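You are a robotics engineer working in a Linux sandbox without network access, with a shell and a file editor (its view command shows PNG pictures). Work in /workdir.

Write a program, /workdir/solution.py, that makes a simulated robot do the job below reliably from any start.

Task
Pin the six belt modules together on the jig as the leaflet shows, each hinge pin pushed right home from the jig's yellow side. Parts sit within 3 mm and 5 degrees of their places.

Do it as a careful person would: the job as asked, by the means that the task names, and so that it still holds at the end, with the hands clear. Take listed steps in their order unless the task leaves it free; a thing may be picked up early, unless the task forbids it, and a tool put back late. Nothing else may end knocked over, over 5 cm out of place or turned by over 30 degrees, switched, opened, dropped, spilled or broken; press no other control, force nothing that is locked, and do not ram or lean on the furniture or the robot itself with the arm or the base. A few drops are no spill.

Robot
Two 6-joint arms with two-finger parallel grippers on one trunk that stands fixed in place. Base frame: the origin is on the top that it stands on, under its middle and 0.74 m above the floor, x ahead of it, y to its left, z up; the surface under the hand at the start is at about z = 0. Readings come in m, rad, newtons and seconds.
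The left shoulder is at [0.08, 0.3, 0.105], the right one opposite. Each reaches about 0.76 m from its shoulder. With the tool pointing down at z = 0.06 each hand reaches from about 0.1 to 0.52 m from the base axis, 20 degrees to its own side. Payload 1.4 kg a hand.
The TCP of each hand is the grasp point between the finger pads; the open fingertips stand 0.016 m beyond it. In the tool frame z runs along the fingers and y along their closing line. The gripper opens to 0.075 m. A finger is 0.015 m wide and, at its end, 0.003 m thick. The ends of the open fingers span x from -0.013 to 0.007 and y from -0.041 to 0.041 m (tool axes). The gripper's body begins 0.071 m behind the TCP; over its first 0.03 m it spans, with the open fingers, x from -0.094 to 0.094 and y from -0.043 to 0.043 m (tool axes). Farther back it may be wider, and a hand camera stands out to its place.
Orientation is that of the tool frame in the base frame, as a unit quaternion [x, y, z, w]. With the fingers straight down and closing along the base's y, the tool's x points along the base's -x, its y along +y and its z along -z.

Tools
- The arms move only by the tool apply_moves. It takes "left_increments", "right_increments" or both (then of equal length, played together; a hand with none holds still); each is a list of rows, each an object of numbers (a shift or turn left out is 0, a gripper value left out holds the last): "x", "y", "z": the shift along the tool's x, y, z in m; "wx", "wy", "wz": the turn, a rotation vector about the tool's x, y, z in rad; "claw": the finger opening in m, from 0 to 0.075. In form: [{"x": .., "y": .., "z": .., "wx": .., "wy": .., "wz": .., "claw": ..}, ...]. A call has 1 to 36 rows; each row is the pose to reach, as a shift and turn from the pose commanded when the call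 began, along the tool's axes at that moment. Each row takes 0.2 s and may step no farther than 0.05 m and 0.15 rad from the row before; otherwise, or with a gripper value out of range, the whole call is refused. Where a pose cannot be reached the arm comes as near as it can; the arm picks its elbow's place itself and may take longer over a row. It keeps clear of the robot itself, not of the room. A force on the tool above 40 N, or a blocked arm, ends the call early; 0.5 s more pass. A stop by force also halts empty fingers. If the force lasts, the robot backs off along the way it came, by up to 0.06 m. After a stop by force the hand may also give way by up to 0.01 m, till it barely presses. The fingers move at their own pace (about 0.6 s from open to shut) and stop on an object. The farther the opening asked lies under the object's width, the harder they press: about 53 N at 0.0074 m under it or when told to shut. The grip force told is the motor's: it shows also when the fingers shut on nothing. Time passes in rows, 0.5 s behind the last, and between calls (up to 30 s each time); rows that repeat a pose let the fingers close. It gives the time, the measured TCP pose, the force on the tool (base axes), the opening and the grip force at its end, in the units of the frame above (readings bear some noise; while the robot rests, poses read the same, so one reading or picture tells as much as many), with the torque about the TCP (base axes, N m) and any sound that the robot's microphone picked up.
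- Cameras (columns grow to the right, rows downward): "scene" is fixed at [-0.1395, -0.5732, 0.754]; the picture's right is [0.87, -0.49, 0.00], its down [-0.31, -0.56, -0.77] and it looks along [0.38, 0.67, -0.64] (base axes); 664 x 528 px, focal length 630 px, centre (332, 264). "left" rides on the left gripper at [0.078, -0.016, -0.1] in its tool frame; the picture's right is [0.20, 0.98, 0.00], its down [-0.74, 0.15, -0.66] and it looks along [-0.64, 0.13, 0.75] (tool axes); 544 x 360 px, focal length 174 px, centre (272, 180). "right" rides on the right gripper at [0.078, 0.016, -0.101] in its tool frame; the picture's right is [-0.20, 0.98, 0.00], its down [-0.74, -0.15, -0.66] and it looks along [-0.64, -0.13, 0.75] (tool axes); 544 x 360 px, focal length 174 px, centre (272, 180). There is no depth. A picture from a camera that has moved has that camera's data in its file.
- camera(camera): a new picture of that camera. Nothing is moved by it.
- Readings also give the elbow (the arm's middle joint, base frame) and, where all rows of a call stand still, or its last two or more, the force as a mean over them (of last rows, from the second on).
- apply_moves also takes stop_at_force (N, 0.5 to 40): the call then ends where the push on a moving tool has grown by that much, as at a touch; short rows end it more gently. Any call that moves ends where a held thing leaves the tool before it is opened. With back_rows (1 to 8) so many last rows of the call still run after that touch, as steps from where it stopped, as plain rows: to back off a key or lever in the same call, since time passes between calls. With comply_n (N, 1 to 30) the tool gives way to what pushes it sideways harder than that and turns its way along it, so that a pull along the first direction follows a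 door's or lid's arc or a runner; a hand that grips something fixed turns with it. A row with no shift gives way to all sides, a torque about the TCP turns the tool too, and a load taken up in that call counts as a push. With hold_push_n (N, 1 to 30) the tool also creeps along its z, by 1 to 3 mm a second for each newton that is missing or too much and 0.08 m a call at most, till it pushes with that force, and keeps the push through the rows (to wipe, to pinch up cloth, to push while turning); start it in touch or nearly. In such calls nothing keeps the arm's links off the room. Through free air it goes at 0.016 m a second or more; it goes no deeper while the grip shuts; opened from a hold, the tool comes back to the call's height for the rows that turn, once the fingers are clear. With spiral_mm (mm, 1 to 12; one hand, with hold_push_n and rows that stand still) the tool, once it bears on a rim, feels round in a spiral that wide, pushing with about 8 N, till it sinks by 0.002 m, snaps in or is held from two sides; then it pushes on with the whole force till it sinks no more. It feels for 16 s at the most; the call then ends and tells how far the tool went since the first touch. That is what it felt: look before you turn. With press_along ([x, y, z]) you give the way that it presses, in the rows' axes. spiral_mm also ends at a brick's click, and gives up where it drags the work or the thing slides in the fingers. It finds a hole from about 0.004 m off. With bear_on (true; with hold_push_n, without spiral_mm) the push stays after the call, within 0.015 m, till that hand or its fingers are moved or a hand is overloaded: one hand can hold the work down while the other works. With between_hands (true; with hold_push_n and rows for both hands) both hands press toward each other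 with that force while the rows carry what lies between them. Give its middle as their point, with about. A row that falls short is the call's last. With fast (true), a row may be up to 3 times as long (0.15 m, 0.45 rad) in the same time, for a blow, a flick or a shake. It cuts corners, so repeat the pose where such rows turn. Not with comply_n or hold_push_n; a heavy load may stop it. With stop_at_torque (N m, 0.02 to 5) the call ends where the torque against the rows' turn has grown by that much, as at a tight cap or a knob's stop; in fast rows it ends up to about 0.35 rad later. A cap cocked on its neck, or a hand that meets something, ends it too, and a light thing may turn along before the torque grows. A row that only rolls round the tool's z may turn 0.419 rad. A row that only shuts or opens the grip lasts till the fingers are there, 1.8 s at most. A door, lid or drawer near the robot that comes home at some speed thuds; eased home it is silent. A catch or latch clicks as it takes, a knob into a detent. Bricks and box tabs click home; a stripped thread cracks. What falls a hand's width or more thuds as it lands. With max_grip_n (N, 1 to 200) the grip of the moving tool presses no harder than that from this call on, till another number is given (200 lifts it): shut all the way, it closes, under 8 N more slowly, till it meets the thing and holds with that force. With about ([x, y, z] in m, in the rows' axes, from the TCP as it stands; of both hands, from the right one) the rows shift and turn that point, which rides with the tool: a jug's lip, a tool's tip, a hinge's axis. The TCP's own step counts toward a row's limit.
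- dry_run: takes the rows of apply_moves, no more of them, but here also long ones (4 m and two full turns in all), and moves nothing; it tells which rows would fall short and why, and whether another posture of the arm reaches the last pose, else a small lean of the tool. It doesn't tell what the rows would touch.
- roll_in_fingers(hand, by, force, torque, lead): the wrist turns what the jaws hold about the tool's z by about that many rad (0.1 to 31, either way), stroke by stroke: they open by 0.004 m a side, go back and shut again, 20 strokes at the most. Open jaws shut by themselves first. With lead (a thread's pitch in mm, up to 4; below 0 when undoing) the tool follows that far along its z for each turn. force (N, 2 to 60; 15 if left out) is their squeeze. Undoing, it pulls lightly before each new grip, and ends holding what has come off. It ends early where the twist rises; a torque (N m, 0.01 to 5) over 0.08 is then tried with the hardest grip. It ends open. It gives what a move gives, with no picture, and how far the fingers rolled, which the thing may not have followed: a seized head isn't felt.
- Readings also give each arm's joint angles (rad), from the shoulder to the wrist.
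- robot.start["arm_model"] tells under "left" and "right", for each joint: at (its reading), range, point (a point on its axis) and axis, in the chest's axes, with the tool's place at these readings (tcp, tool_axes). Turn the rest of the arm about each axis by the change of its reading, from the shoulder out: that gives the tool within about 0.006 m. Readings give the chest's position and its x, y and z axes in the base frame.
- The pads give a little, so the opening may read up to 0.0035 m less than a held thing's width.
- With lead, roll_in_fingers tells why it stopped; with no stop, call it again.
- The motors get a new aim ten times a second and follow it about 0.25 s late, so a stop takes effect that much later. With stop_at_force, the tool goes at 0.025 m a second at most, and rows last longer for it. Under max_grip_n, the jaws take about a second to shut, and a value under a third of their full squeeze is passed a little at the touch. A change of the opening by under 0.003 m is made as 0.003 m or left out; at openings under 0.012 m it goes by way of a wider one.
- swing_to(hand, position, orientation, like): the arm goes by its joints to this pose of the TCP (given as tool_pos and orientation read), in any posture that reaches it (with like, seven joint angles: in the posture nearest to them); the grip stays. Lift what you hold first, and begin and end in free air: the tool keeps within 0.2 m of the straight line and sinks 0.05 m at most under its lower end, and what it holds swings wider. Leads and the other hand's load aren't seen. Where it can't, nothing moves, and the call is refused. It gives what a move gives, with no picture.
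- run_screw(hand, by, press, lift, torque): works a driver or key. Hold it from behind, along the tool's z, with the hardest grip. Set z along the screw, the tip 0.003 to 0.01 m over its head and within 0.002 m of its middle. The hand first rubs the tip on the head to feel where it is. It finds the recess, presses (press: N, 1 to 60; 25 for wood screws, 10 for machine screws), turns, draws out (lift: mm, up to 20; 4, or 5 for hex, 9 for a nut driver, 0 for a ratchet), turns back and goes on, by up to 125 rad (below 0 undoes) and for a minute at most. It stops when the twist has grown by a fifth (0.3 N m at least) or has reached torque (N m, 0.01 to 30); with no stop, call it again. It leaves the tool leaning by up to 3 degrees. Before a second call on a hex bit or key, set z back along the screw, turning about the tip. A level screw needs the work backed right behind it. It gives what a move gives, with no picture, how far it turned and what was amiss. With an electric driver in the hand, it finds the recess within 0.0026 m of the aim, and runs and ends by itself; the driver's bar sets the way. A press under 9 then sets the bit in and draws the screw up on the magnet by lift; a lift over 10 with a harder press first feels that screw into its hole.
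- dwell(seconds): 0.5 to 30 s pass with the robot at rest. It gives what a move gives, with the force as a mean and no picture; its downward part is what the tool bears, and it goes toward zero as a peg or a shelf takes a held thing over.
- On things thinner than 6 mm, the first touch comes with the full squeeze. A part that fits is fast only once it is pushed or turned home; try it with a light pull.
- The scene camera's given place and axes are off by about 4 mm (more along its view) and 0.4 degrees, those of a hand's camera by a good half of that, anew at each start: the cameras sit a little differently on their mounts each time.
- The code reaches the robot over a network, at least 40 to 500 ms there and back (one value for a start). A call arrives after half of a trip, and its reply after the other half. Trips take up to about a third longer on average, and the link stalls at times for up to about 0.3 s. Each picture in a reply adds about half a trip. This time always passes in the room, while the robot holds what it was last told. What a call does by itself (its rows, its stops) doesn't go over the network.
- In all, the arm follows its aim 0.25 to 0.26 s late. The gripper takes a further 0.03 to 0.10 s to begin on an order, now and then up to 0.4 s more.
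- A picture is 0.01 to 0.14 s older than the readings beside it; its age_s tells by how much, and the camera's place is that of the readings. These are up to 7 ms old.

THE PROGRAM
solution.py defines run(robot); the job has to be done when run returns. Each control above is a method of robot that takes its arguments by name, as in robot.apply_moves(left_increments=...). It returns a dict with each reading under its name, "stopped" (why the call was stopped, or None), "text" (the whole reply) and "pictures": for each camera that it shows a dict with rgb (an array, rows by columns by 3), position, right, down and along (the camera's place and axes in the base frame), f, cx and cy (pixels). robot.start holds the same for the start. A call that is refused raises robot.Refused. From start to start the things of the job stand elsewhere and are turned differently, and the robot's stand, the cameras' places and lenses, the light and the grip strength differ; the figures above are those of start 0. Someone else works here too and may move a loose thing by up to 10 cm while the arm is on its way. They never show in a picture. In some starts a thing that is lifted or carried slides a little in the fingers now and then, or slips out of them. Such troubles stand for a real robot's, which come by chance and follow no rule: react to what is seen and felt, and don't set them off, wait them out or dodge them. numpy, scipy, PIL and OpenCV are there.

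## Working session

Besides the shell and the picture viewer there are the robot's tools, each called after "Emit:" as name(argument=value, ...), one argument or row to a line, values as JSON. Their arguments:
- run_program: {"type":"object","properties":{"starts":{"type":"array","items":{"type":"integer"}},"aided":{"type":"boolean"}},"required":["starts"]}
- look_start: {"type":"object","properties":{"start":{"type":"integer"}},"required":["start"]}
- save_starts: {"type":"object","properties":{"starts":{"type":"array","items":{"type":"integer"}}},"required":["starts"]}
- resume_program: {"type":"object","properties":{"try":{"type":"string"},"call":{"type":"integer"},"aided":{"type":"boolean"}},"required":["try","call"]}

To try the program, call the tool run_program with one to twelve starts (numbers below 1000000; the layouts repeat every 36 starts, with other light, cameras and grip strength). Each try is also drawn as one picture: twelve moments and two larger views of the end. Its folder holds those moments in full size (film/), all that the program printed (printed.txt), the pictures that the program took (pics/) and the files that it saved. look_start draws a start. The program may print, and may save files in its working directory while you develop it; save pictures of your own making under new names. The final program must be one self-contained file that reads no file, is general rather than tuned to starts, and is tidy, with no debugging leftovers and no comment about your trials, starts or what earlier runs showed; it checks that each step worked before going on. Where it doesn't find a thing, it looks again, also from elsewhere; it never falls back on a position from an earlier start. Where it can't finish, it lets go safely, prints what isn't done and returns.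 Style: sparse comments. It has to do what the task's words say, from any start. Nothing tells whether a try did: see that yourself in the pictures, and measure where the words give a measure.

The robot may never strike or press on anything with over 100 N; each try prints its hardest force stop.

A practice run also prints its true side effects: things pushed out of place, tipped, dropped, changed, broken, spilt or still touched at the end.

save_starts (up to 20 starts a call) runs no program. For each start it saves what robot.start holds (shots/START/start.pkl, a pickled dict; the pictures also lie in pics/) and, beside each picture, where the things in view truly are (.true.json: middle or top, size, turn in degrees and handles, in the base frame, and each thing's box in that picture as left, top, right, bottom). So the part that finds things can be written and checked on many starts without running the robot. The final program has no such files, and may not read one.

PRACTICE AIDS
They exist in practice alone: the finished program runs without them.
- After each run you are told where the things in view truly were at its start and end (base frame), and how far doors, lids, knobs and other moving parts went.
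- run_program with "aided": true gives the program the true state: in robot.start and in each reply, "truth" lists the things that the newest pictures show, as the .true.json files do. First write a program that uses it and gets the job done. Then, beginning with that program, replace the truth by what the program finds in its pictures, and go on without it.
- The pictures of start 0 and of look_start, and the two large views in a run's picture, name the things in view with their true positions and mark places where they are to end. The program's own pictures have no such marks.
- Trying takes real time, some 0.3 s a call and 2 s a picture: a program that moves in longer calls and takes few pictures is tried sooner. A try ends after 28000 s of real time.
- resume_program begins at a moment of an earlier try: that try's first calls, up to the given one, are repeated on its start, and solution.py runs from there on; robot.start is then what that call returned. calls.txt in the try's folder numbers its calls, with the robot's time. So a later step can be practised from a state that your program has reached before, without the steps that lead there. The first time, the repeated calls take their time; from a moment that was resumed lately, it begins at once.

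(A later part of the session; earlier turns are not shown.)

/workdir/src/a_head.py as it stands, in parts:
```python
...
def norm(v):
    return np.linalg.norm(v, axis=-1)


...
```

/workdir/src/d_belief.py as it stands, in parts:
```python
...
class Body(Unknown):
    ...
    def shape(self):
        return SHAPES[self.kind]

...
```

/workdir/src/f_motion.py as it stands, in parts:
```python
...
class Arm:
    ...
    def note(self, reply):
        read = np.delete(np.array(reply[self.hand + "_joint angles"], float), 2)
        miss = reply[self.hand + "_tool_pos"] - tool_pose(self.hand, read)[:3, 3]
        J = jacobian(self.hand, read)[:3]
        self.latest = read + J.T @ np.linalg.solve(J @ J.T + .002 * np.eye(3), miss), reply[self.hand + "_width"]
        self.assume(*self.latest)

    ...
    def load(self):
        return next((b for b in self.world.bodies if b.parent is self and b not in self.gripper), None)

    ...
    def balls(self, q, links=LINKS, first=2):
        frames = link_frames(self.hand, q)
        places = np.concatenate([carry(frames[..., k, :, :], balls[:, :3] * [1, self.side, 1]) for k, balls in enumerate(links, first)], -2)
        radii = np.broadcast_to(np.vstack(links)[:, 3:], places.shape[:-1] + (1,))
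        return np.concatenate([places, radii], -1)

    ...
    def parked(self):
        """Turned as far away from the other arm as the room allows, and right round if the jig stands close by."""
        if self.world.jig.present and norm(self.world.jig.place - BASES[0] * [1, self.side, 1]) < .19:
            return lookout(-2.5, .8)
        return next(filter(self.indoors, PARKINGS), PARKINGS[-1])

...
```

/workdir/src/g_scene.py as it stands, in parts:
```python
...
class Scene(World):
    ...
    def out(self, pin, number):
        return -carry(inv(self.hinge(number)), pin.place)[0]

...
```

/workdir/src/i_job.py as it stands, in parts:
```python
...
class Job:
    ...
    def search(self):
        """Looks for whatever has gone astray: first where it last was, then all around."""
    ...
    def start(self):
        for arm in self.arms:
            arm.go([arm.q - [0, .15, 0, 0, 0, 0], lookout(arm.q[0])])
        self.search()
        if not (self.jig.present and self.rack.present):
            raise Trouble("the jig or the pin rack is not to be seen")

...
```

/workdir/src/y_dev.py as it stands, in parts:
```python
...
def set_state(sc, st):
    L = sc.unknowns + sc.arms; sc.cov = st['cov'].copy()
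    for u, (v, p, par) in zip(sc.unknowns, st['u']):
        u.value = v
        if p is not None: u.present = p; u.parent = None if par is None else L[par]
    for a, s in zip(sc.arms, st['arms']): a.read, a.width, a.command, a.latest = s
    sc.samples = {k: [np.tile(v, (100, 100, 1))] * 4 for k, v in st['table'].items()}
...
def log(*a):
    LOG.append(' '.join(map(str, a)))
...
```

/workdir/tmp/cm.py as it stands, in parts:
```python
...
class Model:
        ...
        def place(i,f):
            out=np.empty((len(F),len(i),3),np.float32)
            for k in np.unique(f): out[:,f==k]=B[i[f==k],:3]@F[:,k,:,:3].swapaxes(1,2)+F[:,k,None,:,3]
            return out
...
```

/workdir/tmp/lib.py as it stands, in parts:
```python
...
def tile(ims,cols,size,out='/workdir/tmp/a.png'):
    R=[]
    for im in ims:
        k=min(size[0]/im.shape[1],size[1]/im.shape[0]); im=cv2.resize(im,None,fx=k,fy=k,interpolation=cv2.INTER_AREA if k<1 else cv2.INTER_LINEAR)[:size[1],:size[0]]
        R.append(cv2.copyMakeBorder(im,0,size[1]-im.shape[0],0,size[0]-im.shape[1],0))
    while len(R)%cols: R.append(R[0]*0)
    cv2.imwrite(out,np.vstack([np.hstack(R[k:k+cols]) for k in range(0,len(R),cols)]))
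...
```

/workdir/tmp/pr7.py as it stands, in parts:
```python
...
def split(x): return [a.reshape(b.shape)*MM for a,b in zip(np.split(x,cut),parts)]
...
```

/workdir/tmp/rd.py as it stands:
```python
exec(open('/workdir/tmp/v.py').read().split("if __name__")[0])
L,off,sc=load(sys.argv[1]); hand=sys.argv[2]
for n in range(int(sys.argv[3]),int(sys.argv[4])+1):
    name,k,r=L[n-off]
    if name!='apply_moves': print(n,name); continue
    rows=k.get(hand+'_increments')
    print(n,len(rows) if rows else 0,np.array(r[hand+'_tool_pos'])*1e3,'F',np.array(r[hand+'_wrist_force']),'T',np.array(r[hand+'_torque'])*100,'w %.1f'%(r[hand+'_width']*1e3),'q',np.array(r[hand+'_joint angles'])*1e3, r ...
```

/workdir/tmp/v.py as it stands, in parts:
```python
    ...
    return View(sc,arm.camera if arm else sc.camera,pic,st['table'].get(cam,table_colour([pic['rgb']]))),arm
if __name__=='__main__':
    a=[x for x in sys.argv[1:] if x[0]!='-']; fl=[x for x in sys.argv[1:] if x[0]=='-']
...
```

View /workdir/tmp/a.png

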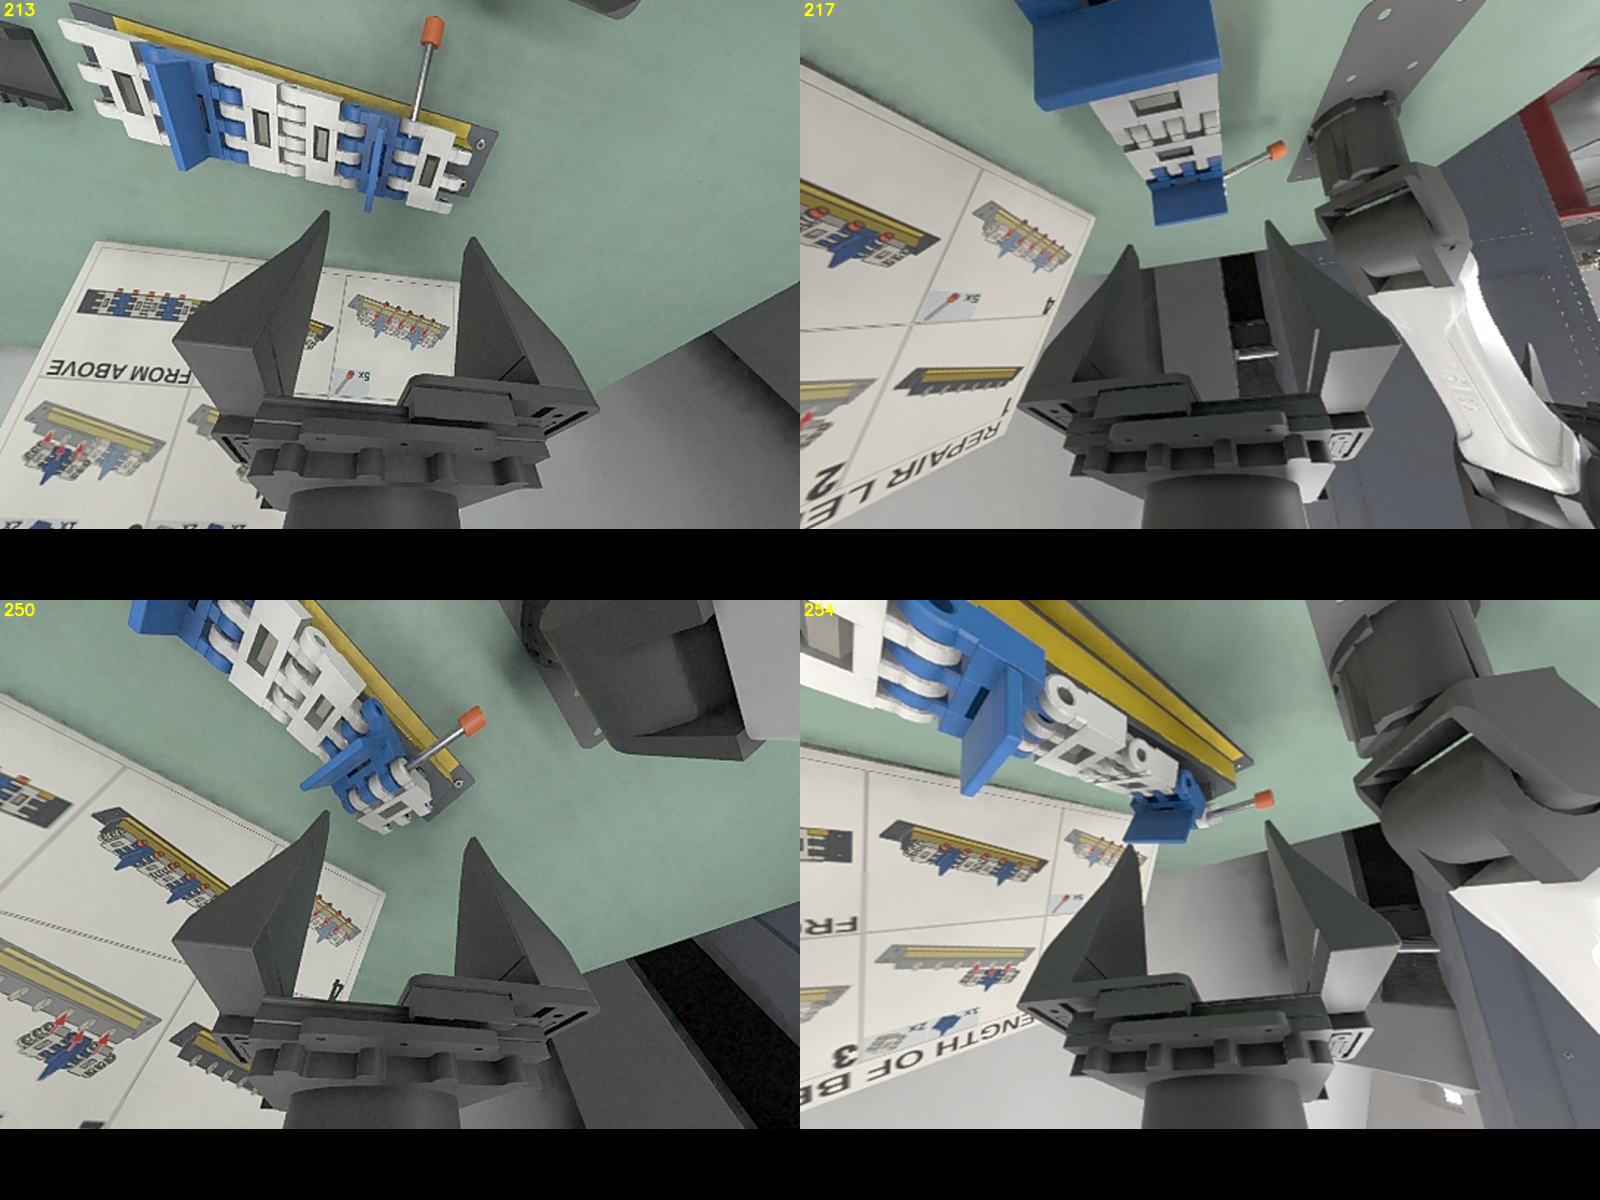

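```bash
cd /workdir && export OMP_NUM_THREADS=1 && python - <<'E'
import glob,re
for d in sorted(glob.glob('runs/03[1-4]*')):
    L=open(d+'/log.txt').read().split('\n'); out=[]
    for i,l in enumerate(L):
        if l.startswith('PLAN 4') and 'rest None' in l: m=re.search(r'(left|right) ([\d.]+) turn (\d+) grip (\d+) variant (\d+)',l); plan=(m[1][0],int(m[4]),(22,29,34,38)[int(m[5])//15])
        if 'fed to' in l and plan[2]>=34:
            nx=[x for x in L[i:i+12] if 'pin out' in x or 'PUSH' in x]
            out.append(f"{plan} fed {float(l.split()[-1]):.1f} "+' | '.join(re.sub(r'(\.\d)\d+',r'\1',x.strip()) for x in nx[:2]))
    if out: print(d); print('\n'.join('   '+o for o in out))
E
python - <<'E'
import pickle
L=pickle.load(open('/workdir/runs/034_start252/log.pkl','rb'))
print(L[213][2]['truth'][-3:])
E
```

```text
runs/031_start216
   ('r', 63, 34) fed 44.9 
   ('r', 63, 34) fed 43.5 
   ('r', 63, 34) fed 43.7 
   ('r', 63, 34) fed 50.9 
   ('r', 63, 34) fed 45.0 
   ('r', 63, 34) fed 43.6 
   ('r', 63, 34) fed 43.7 
   ('r', 63, 34) fed 45.0 
   ('r', 63, 34) fed 43.9 
   ('r', 63, 34) fed 44.9 
   ('r', 63, 34) fed 44.5 
   ('r', 63, 34) fed 46.5 
   ('r', 63, 34) fed 44.1 
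   ('r', 63, 34) fed 42.6 
   ('r', 63, 34) fed 54.2 
   ('r', 63, 34) fed 44.7 
   ('r', 63, 34) fed 43.9 
   ('r', 63, 34) fed 45.5 
   ('r', 63, 34) fed 44.4 
   ('r', 63, 34) fed 54.0 
   ('r', 42, 34) fed 32.9 pin out 33.2 0.9 [ 0.1  0.9 -2.2] | PUSH 1 right 2.9 lean 10 roll 45 yaw 90
   ('l', 64, 34) fed 32.8 pin out 33.8 0.9 [ 0.1  0.  -3.6] | PUSH 2 left 3.3 lean -20 roll -15 yaw 270
runs/031_start244
   ('r', 43, 34) fed 34.3 pin out 35.2 0.9 [ 0.1  1.  -3.5] | PUSH 2 left 1.8 lean 10 roll -30 yaw 270
runs/033_start219
   ('l', 71, 34) fed 32.8 pin out 32.7 None [ 0.   0.  -2.3] | PUSH 4 left 6.7 lean 0 roll -30 yaw 270
   ('r', 42, 34) fed 32.4 pin out 32.3 0.9 [ 0.1  0.2 -2.5] | PUSH 3 right 2.5 lean -20 roll 0 yaw 90
runs/034_start252
   ('r', 71, 34) fed 37.5 pin out 37.4 None [ 0.1 -0.  -3.5] | PUSH 0 left 10.2 lean -30 roll -30 yaw 90
runs/034_start271
   ('l', 71, 38) fed 36.0 pin out 35.6 0.9 [ 0.1 -1.5 -3.4] | PUSH 4 right 5.7 lean -10 roll 45 yaw 270
   ('r', 41, 34) fed 34.0 pin out 34.4 0.9 [ 0.1  0.7 -3.5] | PUSH 1 left 1.0 lean 0 roll -30 yaw 270
runs/034_start278
   ('l', 71, 34) fed 34.5 pin out 34.5 None [ 0.1  0.  -2.6] | PUSH 4 left 2.8 lean 0 roll -45 yaw 270
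runs/034_start280
   ('l', 71, 34) fed 34.7 pin out 34.7 None [ 0.1  0.  -2.7] | PUSH 4 left 3.1 lean 0 roll -45 yaw 270
[{'name': 'hinge pin', 'centre': [0.217, -0.134, 0.021], 'size': [0.012, 0.068, 0.012], 'yaw': -90.0, 'tilt': 15, 'foot_top_z': [0.014, 0.028]}, {'name': 'hinge pin', 'centre': [0.217, -0.175, 0.021], 'size': [0.012, 0.068, 0.012], 'yaw': -90.0, 'tilt': 15, 'foot_top_z': [0.014, 0.028]}, {'name': 'leaflet', 'centre': [0.462, 0.191, 0.133], 'size': [0.42, 0.193, 0.265], 'yaw': -84.0, 'tilt': 0, 'foot_top_z': [0.0, 0.265]}]
```

```bash
cd /workdir && export OMP_NUM_THREADS=1 && grep -B32 -A12 "TROUBLE module 4" runs/034_start245/log.txt | cut -c1-150; grep -B14 -A6 "meet the robot" runs/034_start251/log.txt | cut -c1-150; grep -B14 -A10 "joint 4 at" runs/034_start271/log.txt | cut -c1-150
```

```text
      [107] 1 ok e0.81 c0.92 n449 
   load True 0.2
      [107] 1 ok e0.79 c0.94 n451 
   miss [-0.1 -0.5  0.9  4.4 -0.3  2. ]
   seat 0.01 [ 0.1  0.2  0.3  0.9 -0.8  4.1]
   seat -0.0015 [ 0.5 -0.5 -3.1 -5.1  1.4 -0.4]
      [113] jig ok e0.77 c0.92 n1463 [-0.6 -0.3 -0.2 -1.1  1.1  1.2]
      [113] 1 ok e0.79 c0.92 n458 
   load True 0.13
      [113] 1 ok e0.79 c0.92 n458 
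      [115] jig ok e0.76 c0.92 n1455 [ 0.4 -0.1  0.  -0.3 -1.1  0.3]
      [115] 1 ok e0.78 c0.93 n453 
   load True 0.04
      [115] 1 ok e0.78 c0.93 n455 
   miss [ 0.4  0.1 -0.3  1.4  0.7  2. ]
   seat 0.01 [-0.4 -0.4  0.  -3.4 -4.   0.8]
   seat -0.0015 [ 0.2 -0.7 -2.8  0.6 -2.5 -0.2]
      [121] jig ok e0.80 c0.93 n1458 [ 0.7 -0.3 -0.8 -1.  -0.1 -0.3]
      [121] 1 ok e0.79 c0.93 n447 
   load True 0.06
      [121] 1 ok e0.79 c0.93 n451 
      [123] jig ok e0.79 c0.91 n1452 [0.1 0.2 0.1 0.3 0.6 0.3]
      [123] 1 ok e0.82 c0.92 n439 
   load True 0.17
      [123] 1 ok e0.82 c0.93 n441 
   miss [ 0.4 -0.7 -0.6  4.3  0.5  1.8]
   seat 0.01 [1.  0.3 0.3 1.4 2.4 2. ]
   seat -0.0015 [ 0.6 -0.1 -2.9 -4.1 -1.3  0.7]
      [129] jig ok e0.80 c0.93 n1452 [-0.3 -0.   0.   0.3  0.6  0.3]
      [129] 1 ok e0.77 c0.93 n452 
   load True 0.1
      [129] 1 ok e0.78 c0.93 n452 
TROUBLE module 4 is not on the jig a module does not go down on its peg
CHECKPOINT module 4 is not on the jig 130
PLAN 1 [257.4 225.1  82. ] left 1.44 turn 0 grip 0 variant 0 rest [250.  489.3   0. ] [(0, 0, 59), (0, 0, 59)]
      [133] jig ok e0.79 c0.93 n1523 [ 0.4  0.8 -0.8  1.3 -7.1 -2.1]
      [133] 1 ok e0.73 c0.91 n481 
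   load True 0.39
      [133] 1 ok e0.71 c0.90 n482 
CHECKPOINT module 4 is not on the jig 138
PLAN 1 [250.  489.3   8. ] left 0.26 turn 1 grip 59 variant 0 rest None []
      [141] jig ok e0.67 c0.91 n2006 [ -3.1   1.2  -0.4   4.3 -12.3   3.7]
      [141] rack ok e0.68 c0.88 n202 [-0.3  0.4  0.2 -0.4 -0.9 -0.5]
      [141] 1 ok e0.81 c0.91 n382 [ 0.2  0.4  0.1 -0.1 -0.1  0.1]
      [143] jig ok e0.65 c0.90 n1882 [ 0.9 -1.9 -0.9  1.4 -3.  -1.7]
      [182] rack ok e0.74 c0.90 n1058 [-0.  -0.1  0.1  0.1 -0.2  0.7]
      [182] 4 ok e0.54 c0.75 n91 
   pin out 21.929848905263977 0.9967268 [ 0.  -0.2 -1. ]
PUSH 4 right 0.12 lean 10 roll 0 yaw 90
      [185] jig ok e0.75 c0.90 n1874 [-0.7  3.7  2.9 -2.4  2.3 -1.5]
      [187] jig ok e0.77 c0.91 n1910 [ 0.3  0.5 -0.2 -0.3  0.7  0.6]
   miss [-0.6  0.1  0.2 -0.4  4.2  1.1]
   pushed [-1.8 -1.2  0.2 -0.4  4.7  1.3]
      [199] jig ok e0.74 c0.88 n2230 [ 1.   1.4  0.5  1.2 -0.2 -0.8]
      [199] 4 ok e0.65 c0.77 n47 
   pin out -0.22390152978329914 0.9887828 [ 0.  -0.1 -0.2]
CHECKPOINT pin 4 is not home 199
PLAN 4 [ 268.2 -255.6   21.1] left 0.51 turn 2 grip 15 variant 7 rest None []
      [205] rack ok e0.70 c0.97 n1576 [-3.2 10.5  3.7  5.1 -2.3 -3.5]
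   !! 206 apply_moves None {'left hand out of reach, approached as far as the arm can': "row 4 (row 4: the arm would meet the robot's body; short by 0
TROUBLE pin 4 is not home the left arm was stopped: out of reach
CHECKPOINT pin 4 is not home 208
   !! 210 apply_moves None {'the left forearm leant on something, up to 11 N': ''}
PLAN 4 [ 268.2 -255.3   21.1] right 0.97 turn 2 grip 4 variant 7 rest None []
   !! 211 apply_moves None {'the left forearm leant on something, up to 10 N': ''}
   !! 212 apply_moves None {'the left forearm leant on something, up to 9 N': ''}
      [220] rack ok e0.83 c0.93 n2318 [-0.6  2.1  0.9 -0.7 -1.5 -0.8]
   miss [-0.7  0.1  1.2 -4.8  6.4 -1.1]
      [223] rack ok e0.83 c0.94 n2487 [ 0.9  1.3  0.8 -1.  -3.7 -0.8]
   at part [-1.4 -0.  -0.4 -0.9  1.  -0.1]
   width 0.0107
      [226] jig ok e0.91 c0.89 n1089 [-0.3 -0.4  0.1  0.2  0.1 -1.1]
      [226] rack ok e0.88 c0.92 n1770 [-0.7 -0.7  1.1 -0.1  0.   0.5]
      [226] 4 ok e0.65 c0.92 n223 
   load True 0.36
      [228] jig ok e0.89 c0.88 n1147 [-1.6 -0.1 -0.7  0.6  3.8  1.6]
      [228] rack FAIL e0.78 c0.44 n81 [0.2 0.6 0.  0.2 0.6 0.1]
      [228] 4 ok e0.72 c0.91 n225 
   load True 0.1
CHECKPOINT pin 4 is not home 231
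   !! 233 apply_moves None {'right hand out of reach, approached as far as the arm can': 'row 3 (row 3: joint 4 at its end (1 is at the shoulder); sho
TROUBLE pin 4 is not home the right arm was stopped: out of reach
CHECKPOINT pin 4 is not home 233
PLAN 4 [199.9 -12.6   4.5] left 8.96 turn 3 grip 71 variant 19 rest None []
      [236] jig ok e0.81 c0.80 n1507 [ 0.7  0.7  2.4  2.3 -1.6  0.3]
      [236] rack ok e0.78 c0.64 n217 [-0.1  0.  -0.1  0.1 -0.1 -0.3]
      [236] 4 ok e0.66 c0.88 n161 [ 0.  -0.1 -0.   0.2  0.   0. ]
      [238] jig ok e0.79 c0.87 n1628 [ 2.   0.9  0.6 -0.4 -0.7 -1.2]
      [238] rack ok e0.65 c0.67 n154 [-0.1  0.1  0.  -0.3 -0.2 -0.2]
      [238] 4 ok e0.57 c0.83 n170 [ 0.  -0.3  0.1  0.3  0.2 -0.1]
   miss [0.4 0.5 0.2 0.5 0.5 8.1]
```

```bash
cd /workdir && export OMP_NUM_THREADS=1 && grep -h "!!" runs/03[0-4]*/log.txt | sed 's/^ *!! [0-9]* //; s/[0-9.]\+/N/g' | cut -c1-150 | sort | uniq -c | sort -rn | head -30; grep -l "leant" runs/*/log.txt; grep -A14 "meet the robot" runs/034_start251/log.txt | cut -c1-200; python tmp/rd.py 034_start251 left 199 216; python tmp/rd.py 034_start251 right 199 216
```

```text
    221 apply_moves None {'stops so far': N}
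    212 apply_moves None {'stops so far': 'N, the hardest at N N'}
    154 apply_moves None {'the left forearm leant on something, up to N N': ''}
     44 apply_moves None {'left hand out of reach, approached as far as the arm can': "row N (row N: the arm would meet the robot's body; short by N m and N r
     10 apply_moves None {'right hand out of reach, approached as far as the arm can': "row N (row N: the arm would meet the robot's body; short by N m and N 
      4 apply_moves None {'left hand out of reach, approached as far as the arm can': 'row N (row N: the arm would meet the other arm; short by N m and N rad)
      3 apply_moves stopped in row N (left hand): the force on the tool passed its limit at N N (the readings are from after the stop); the commanded pose is 
      1 apply_moves stopped in row N (right hand): the held thing left the tool; the commanded pose is now the measured one {'stopped in row N (right hand)': 
      1 apply_moves stopped in row N (left hand): the held thing left the tool; the commanded pose is now the measured one {'heard': 'thud', 'stopped in row N
      1 apply_moves stopped in row N (left hand): the arm was blocked (forearm on something outside); the commanded pose is now the measured one {'stops so fa
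      1 apply_moves None {'stops so far': N, 'the left forearm leant on something, up to N N': ''}
      1 apply_moves None {'right hand out of reach, approached as far as the arm can': 'row N (row N: joint N at its end (N is at the shoulder); short by N m 
      1    !! refused N apply_moves row N steps farther than a row can; nothing moved
runs/021_start150/log.txt
runs/031_start235/log.txt
runs/032_start239/log.txt
runs/032_start243/log.txt
runs/034_start251/log.txt
   !! 206 apply_moves None {'left hand out of reach, approached as far as the arm can': "row 4 (row 4: the arm would meet the robot's body; short by 0.006 m and 0.017 rad)"}
TROUBLE pin 4 is not home the left arm was stopped: out of reach
CHECKPOINT pin 4 is not home 208
   !! 210 apply_moves None {'the left forearm leant on something, up to 11 N': ''}
PLAN 4 [ 268.2 -255.3   21.1] right 0.97 turn 2 grip 4 variant 7 rest None []
   !! 211 apply_moves None {'the left forearm leant on something, up to 10 N': ''}
   !! 212 apply_moves None {'the left forearm leant on something, up to 9 N': ''}
      [213] jig ok e0.76 c0.90 n2263 [-0.5  1.8 -0.8 -3.4  2.7  5. ]
      [213] rack ok e0.71 c0.93 n1029 [ 0.8 -0.2 -0.7  2.4  1.   2.3]
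   !! 214 apply_moves None {'the left forearm leant on something, up to 10 N': ''}
      [215] jig ok e0.78 c0.91 n1972 [ 1.5  1.8 -0.1 -3.3  1.2  0.8]
      [215] rack ok e0.71 c0.91 n1023 [ 0.1 -0.3 -0.1  0.7  0.4  0.3]
   miss [-0.2 -0.2  0.5 -0.8  2.1 -1.3]
   !! 216 apply_moves None {'the left forearm leant on something, up to 8 N': ''}
   !! 217 apply_moves None {'the left forearm leant on something, up to 8 N': ''}
199 camera
200 0 [126.1 571.6 266.2] F [0.8 0.2 0.6] T [ -4.   9. -10.] w 68.0 q [-1442.   -30.     0.  1285.  1489.  1374.   -42.] 
201 0 [126.  571.6 266.2] F [ 1.1  0.5 -0.1] T [-2. 11. -4.] w 68.0 q [-1442.   -30.     0.  1285.  1489.  1374.   -42.] 
202 6 [167.4 565.3 285.1] F [-0.2  0.   0.1] T [2. 0. 1.] w 24.0 q [-1375.   -56.     0.  1267.  1452.  1225.   -70.] 
203 28 [424.2 172.8 369.6] F [-3.1  2.7 -7.1] T [-4. -6. -2.] w 24.0 q [  464.    33.     0.  1037.  1206.  1634. -1094.] 
204 34 [ 181.7 -229.5   51.6] F [0.2 2.4 0.1] T [-1.  1.  1.] w 24.0 q [ 1475.   794.     0.  1103.   948.  1745. -1857.] 
205 camera
206 22 [ 173.1 -232.1   43.9] F [ 2.1 -0.9  3.5] T [ 12.  40. -11.] w 24.0 q [ 1499.   789.     0.  1154.   894.  1775. -1880.] 
207 4 [ 171.1 -233.    43.8] F [-0.2 -0.2  0. ] T [-1.  1.  2.] w 32.8 q [ 1503.   791.     0.  1152.   894.  1773. -1880.] 
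208 8 [ 171.9 -231.7   88.4] F [ 0.5  0.  -1.3] T [-4.  2. -2.] w 32.8 q [ 1501.   789.     0.   972.  1089.  1773. -1888.] 
209 31 [454.7 326.  347.8] F [ 0.3 -1.7 -0.1] T [ 1. -1.  1.] w 32.8 q [  65.   51.    0. 1100. 1117. 1702. -745.] 
210 29 [101.2 569.9 263.6] F [ 9.4 -1.3  4.4] T [ 26.  58. -23.] w 32.4 q [-1464.   -40.     0.  1292.  1503.  1491.   -23.] 
211 0 [101.2 569.9 263.6] F [ 9.7 -1.7  4.5] T [ 35.  54. -20.] w 32.4 q [-1464.   -40.     0.  1292.  1503.  1491.   -23.] 
212 0 [101.2 570.  263.6] F [10.3 -0.8  4.7] T [  8.  61. -24.] w 32.4 q [-1464.   -40.     0.  1293.  1503.  1491.   -23.] 
213 camera
214 0 [101.3 570.  263.6] F [ 9.9 -2.6  4.6] T [ 29.  58. -21.] w 32.4 q [-1464.   -40.     0.  1293.  1503.  1491.   -21.] 
215 camera
216 0 [101.3 570.  263.6] F [ 9.7 -1.3  4.5] T [ 36.  59. -20.] w 32.4 q [-1464.   -40.     0.  1293.  1503.  1491.   -21.] 
199 camera
200 28 [ 179.9 -551.   225.7] F [-0.3 -0.4 -1.2] T [ 0.  5. -1.] w 44.4 q [-1084.   -17.     0.  1426.  1426.  1620.   -77.] 
201 7 [  82.7 -578.8  251.2] F [ 0.1  0.7 -0.3] T [ 0. -1.  0.] w 44.4 q [-1477.    -5.     0.  1307.  1491.  1595.     7.] 
202 0 [  82.8 -578.9  251.2] F [ 0.1  0.8 -0.2] T [ 0. -1.  2.] w 44.4 q [-1477.    -5.     0.  1306.  1491.  1595.     7.] 
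203 0 [  82.8 -578.9  251.4] F [0.3 0.7 0. ] T [ 1. -2.  1.] w 44.4 q [-1477.    -5.     0.  1306.  1491.  1595.     7.] 
204 0 [  82.7 -579.   251.5] F [-0.4  0.1 -1.2] T [-1. -1.  2.] w 44.4 q [-1477.    -5.     0.  1306.  1491.  1595.     9.] 
205 camera
206 0 [  82.7 -579.   251.5] F [ 0.2  0.1 -1.5] T [3. 1. 4.] w 44.4 q [-1477.    -5.     0.  1306.  1491.  1595.     9.] 
207 0 [  82.7 -579.   251.5] F [ 0.2 -0.3 -0.1] T [ 3. -2.  2.] w 44.4 q [-1477.    -5.     0.  1306.  1491.  1595.     9.] 
208 0 [  82.7 -579.   251.5] F [-0.1  1.3 -0.1] T [ 1. -3.  1.] w 44.4 q [-1477.    -5.     0.  1306.  1491.  1595.     9.] 
209 0 [  82.7 -579.1  251.7] F [-0.2  1.1 -0.9] T [2. 2. 0.] w 44.4 q [-1477.    -5.     0.  1304.  1492.  1595.     9.] 
210 0 [  82.6 -579.1  251.7] F [ 0.2  0.8 -0.1] T [ 2. -2.  0.] w 44.4 q [-1477.    -3.     0.  1304.  1492.  1595.     9.] 
211 4 [  82.3 -579.2  251.7] F [0.8 0.4 0.3] T [-3. -1.  2.] w 24.4 q [-1478.    -3.     0.  1304.  1492.  1595.     7.] 
212 23 [ 225.2 -237.6   83.9] F [1.2 0.9 1.9] T [ 4. 10. -2.] w 24.4 q [ 595. -166.    0. 2166. 1208. 1962.  578.] 
213 camera
214 16 [ 227.6 -245.5   46. ] F [-0.8  0.1 -0.6] T [-2.  0.  0.] w 24.4 q [ 560. -131.    0. 2295. 1035. 1965.  532.] 
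215 camera
216 4 [ 229.5 -252.8   29.1] F [-0.3  0.9  1.5] T [-4. -1. -2.] w 24.4 q [ 525. -108.    0. 2349.  951. 1965.  497.] 
```

```bash
cd /workdir && export OMP_NUM_THREADS=1 && cat > tmp/q3.py <<'E'
exec(open('/workdir/tmp/v.py').read().split("if __name__")[0])
import glob
for run in sys.argv[1:]:
    L,off,sc=load(run); last=None
    for n,(name,k,r) in enumerate(L):
        if 'state' in k: set_state(sc,k['state'])
        keys=[x for x in r if 'leant' in x or 'blocked' in x]
        if keys and name=='apply_moves':
            arm=sc.arms[0 if 'left' in keys[0] else 1]; arm.note(r)
            if last is None or norm(arm.read-last)>.02:
                b=arm.balls(arm.q); i=b[:,0].argmin(); j=abs(b[:,1]).argmax()
                print(run,n+off,keys[0][:60],'jig',sc.jig.place[:2]*1e3,'q',arm.q*100,'F',r[arm.hand+'_wrist_force'],'xmin',b[i]*1e3,'ymax',b[j]*1e3,'parked',arm.parked[0])
            last=arm.read
E
python tmp/q3.py 021_start150 031_start235 032_start239 032_start243 034_start251; ls runs/034_start251/film
```

```text
021_start150 20 the left forearm leant on something, up to 18 N jig [0. 0.] q [-123.5  -19.   161.2  145.   157.4   -0.5] F [0.7, -0.8, -0.2] xmin [ 50.2 271.9 364.3  50. ] ymax [116.3 577.2 310.8  19. ] parked -0.30000000000000004
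031_start235 951 the left forearm leant on something, up to 32 N jig [ 211.5 -253.1] q [ 36.1 -51.3 201.5 125.9 138.9 -24.1] F [1.3, 0.5, -0.1] xmin [-42.5 338.7 335.   50. ] ymax [-42.5 338.7 335.   50. ] parked -0.30000000000000004
031_start235 952 the left forearm leant on something, up to 5 N jig [ 211.5 -253.1] q [ 50.6 -34.6 186.9 141.9 156.9   0.1] F [0.2, 0.1, -0.1] xmin [ -0.9 333.7 353.3  50. ] ymax [ -0.9 333.7 353.3  50. ] parked -0.30000000000000004
032_start239 193 the left forearm leant on something, up to 14 N jig [254.4 -53.4] q [-142.7   -1.3  130.5  145.7  138.3   -3.9] F [0.2, -0.2, -0.8] xmin [ 62.4 316.3 369.   50. ] ymax [ 88.7 632.4 351.2  19. ] parked -1.35
032_start243 203 the left forearm leant on something, up to 7 N jig [263.2 -50.3] q [-145.    -2.3  132.4  143.9  142.2   -2.6] F [0.4, 0.2, 0.9] xmin [ 61.7 313.8 368.9  50. ] ymax [ 77.  632.6 350.4  19. ] parked -1.5
034_start251 210 the left forearm leant on something, up to 11 N jig [259.5 -51.9] q [-144.1   -4.   130.   145.9  151.5   -1.8] F [9.4, -1.3, 4.4] xmin [ 60.2 561.6 334.3  19. ] ymax [ 69.8 625.6 363.4  19. ] parked -1.5
00_0s.png
01_28s.png
02_82s.png
03_109s.png
04_138s.png
05_199s.png
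06_260s.png
07_377s.png
08_468s.png
09_597s.png
10_822s.png
11_882s.png
```

View /workdir/runs/034_start251/film.png

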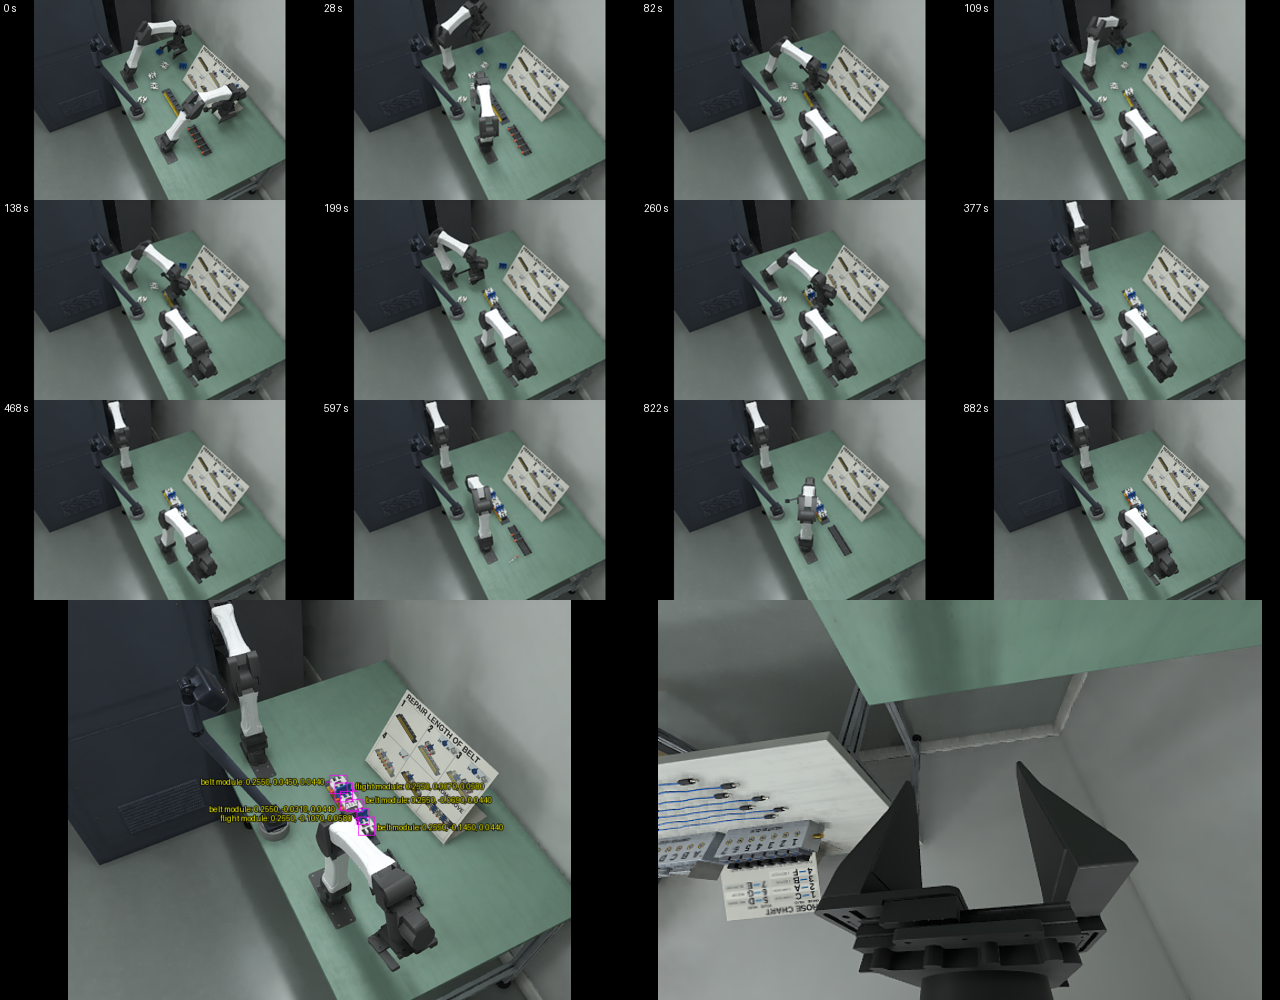

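```bash
cd /workdir && export OMP_NUM_THREADS=1 && ls shots | head -50 | tr '\n' ' '; cat tmp/lib.py | head -60; cat > tmp/q4.py <<'E'
exec(open('/workdir/tmp/v.py').read().split("if __name__")[0])
ims=[]
for s,j in ((13,(0.255,-.05)),(19,(.205,-.25)),(9,(.255,.25)),(6,(.255,-.2))):
    st=pickle.load(open(f'/workdir/shots/{s}/start.pkl','rb')); p=st['pictures']['scene']
    print(s,np.array(p['position'])-[*j,0],np.array(p['along'])*100)
    ims.append(p['rgb'][...,::-1].copy())
cv2.imwrite('/workdir/tmp/a.png',(255*(np.vstack([np.hstack(ims[:2]),np.hstack(ims[2:])])/255)**.6).astype(np.uint8))
E
python tmp/q4.py
```

```text
0 1 10 11 12 13 14 15 16 17 18 19 2 20 21 22 23 24 25 26 27 28 29 3 30 31 32 33 34 35 4 5 6 7 8 9 import glob,pickle,time,sys,json,re
exec(compile(''.join(open(f).read() for f in sorted(glob.glob('/workdir/src/[a-x]_*.py'))),'/workdir/solution.py','exec'))
np.set_printoptions(precision=1,suppress=True,linewidth=220)
def unpack(r):
    if 'pictures' in r: r={**r,'pictures':{c:{**p,'rgb':cv2.imdecode(p['rgb'],1)} for c,p in r['pictures'].items()}}
    return r
class End(Exception): pass
class Replay:
    Refused=KeyError
    def __init__(s,run):
        s.log=pickle.load(open(f'/workdir/runs/{run}/log.pkl','rb')); s.start=unpack(s.log[0][2]); s.k=0
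    def __getattr__(s,name):
        def call(**k):
            s.k+=1
            if s.k>=len(s.log) or s.log[s.k][0]!=name: raise End(f'{s.k} {name}')
            return unpack(s.log[s.k][2])
        return call
def overlay(view,bodies,sc=2,gam=.7):
    im=cv2.resize(((view.rgb[:,:,::-1]/255.)**gam*255).astype(np.uint8),None,fx=sc,fy=sc,interpolation=cv2.INTER_CUBIC)
    for b in bodies:
        if b.kind=='leaflet':
            u=(view.project(carry(b.pose,[(0,y,0) for y in np.linspace(-.21,.21,80)]+[(.41*z,y,z) for y in(-.21,.21) for z in np.linspace(0,.26,30)]))+.5)*sc
        else:
            f=Fit(view,[b]); u=(f.lay(b,f.edges()[0][1])[1]+.5)*sc
        for p in u:
            if abs(p).max()<9000: cv2.circle(im,tuple(p.astype(int)),int(sc>=4),(255,0,255),-1)
    return im
def tile(ims,cols,size,out='/workdir/tmp/a.png'):
    R=[]
    for im in ims:
        k=min(size[0]/im.shape[1],size[1]/im.shape[0]); im=cv2.resize(im,None,fx=k,fy=k,interpolation=cv2.INTER_AREA if k<1 else cv2.INTER_LINEAR)[:size[1],:size[0]]
        R.append(cv2.copyMakeBorder(im,0,size[1]-im.shape[0],0,size[0]-im.shape[1],0))
    while len(R)%cols: R.append(R[0]*0)
    cv2.imwrite(out,np.vstack([np.hstack(R[k:k+cols]) for k in range(0,len(R),cols)]))
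def truths(n):
    T={}
    for c in ['scene','left','right']:
        for x in json.load(open(f'/workdir/shots/{n%36}/pics/000_{c}.true.json'))['things']: T[(x['name'],tuple(x['centre']))]=x
    return list(T.values())
def yaw(T): return np.degrees(np.arctan2(T[1,0],T[0,0]))
13 [-0.3  0.3  1. ] [ 25.  -26.5 -93.1]
19 [-0.5 -0.8  1. ] [ 36.3  64.  -67.7]
9 [-0.5 -0.7  0.8] [ 39.6  63.9 -65.9]
6 [-0.6 -0.7  0.4] [ 65.4  70.  -28.5]
```

View /workdir/tmp/a.png

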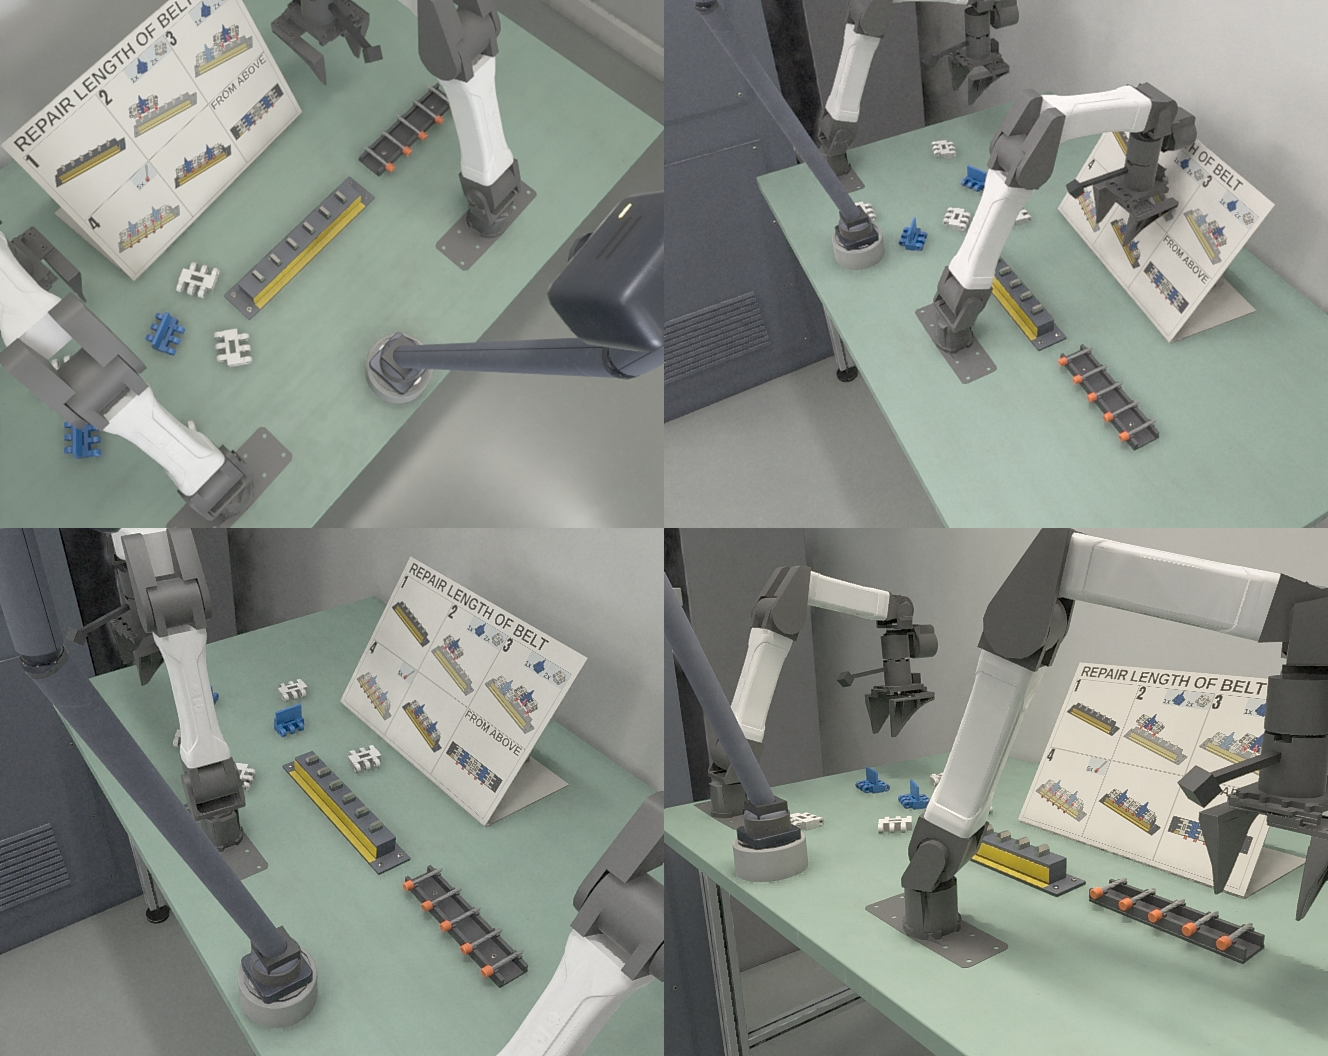

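```bash
cd /workdir && export OMP_NUM_THREADS=1 && cat > tmp/q4.py <<'E'
exec(open('/workdir/tmp/v.py').read().split("if __name__")[0])
J={}
for j,ls in (((.255,-.05),(1,7,13,20,23,24,27,30,33,34,35)),((.255,.05),(2,4,10,15,18,25)),((.255,-.15),(5,16)),((.255,-.2),(6,8,12,21,31,32)),((.255,.25),(9,17,22,29)),((.205,-.2),(3,26,28)),((.205,-.25),(19,)),((.205,.2),(0,)),((.155,-.2),(11,)),((.155,.25),(14,))):
    for l in ls: J[l]=np.array([*j,0])
def proj(p,P):
    d=P-np.array(p['position']); z=d@p['along']
    return np.stack([d@p['right']/z*p['f']+p['cx'],d@p['down']/z*p['f']+p['cy']],-1)-.5+1e6*(z<=0)[...,None]
if __name__=='__main__':
  ims=[]
  for s in (19,9,3,35,21,0):
    st=pickle.load(open(f'/workdir/shots/{s}/start.pkl','rb')); p=st['pictures']['scene']
    g=np.stack(np.meshgrid(np.arange(1.4,0,-.0025),np.arange(.7,-.9,-.0025)),-1)[...,::-1]
    P=np.dstack([g,np.full(g.shape[:2],-.74)])+J[s]
    uv=np.float32(proj(p,P)); im=cv2.remap((255*(p['rgb'][...,::-1]/255)**.5).astype(np.uint8),uv[...,0],uv[...,1],cv2.INTER_LINEAR)
    for y in np.arange(0,1.4,.2): c=int((1.4-y)/.0025); cv2.line(im,(c,0),(c,640),(0,255,255),1); cv2.putText(im,'%.1f'%y,(c-25,12),0,.4,(0,255,255))
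    for x in np.arange(-.8,.7,.2): c=int((.7-x)/.0025); cv2.line(im,(0,c),(560,c),(0,255,255),1); cv2.putText(im,'%.1f'%x,(0,c-2),0,.4,(0,255,255))
    ims.append(im)
  tile(ims,3,(560,640))
E
python tmp/q4.py
```

```text
(no output)
```

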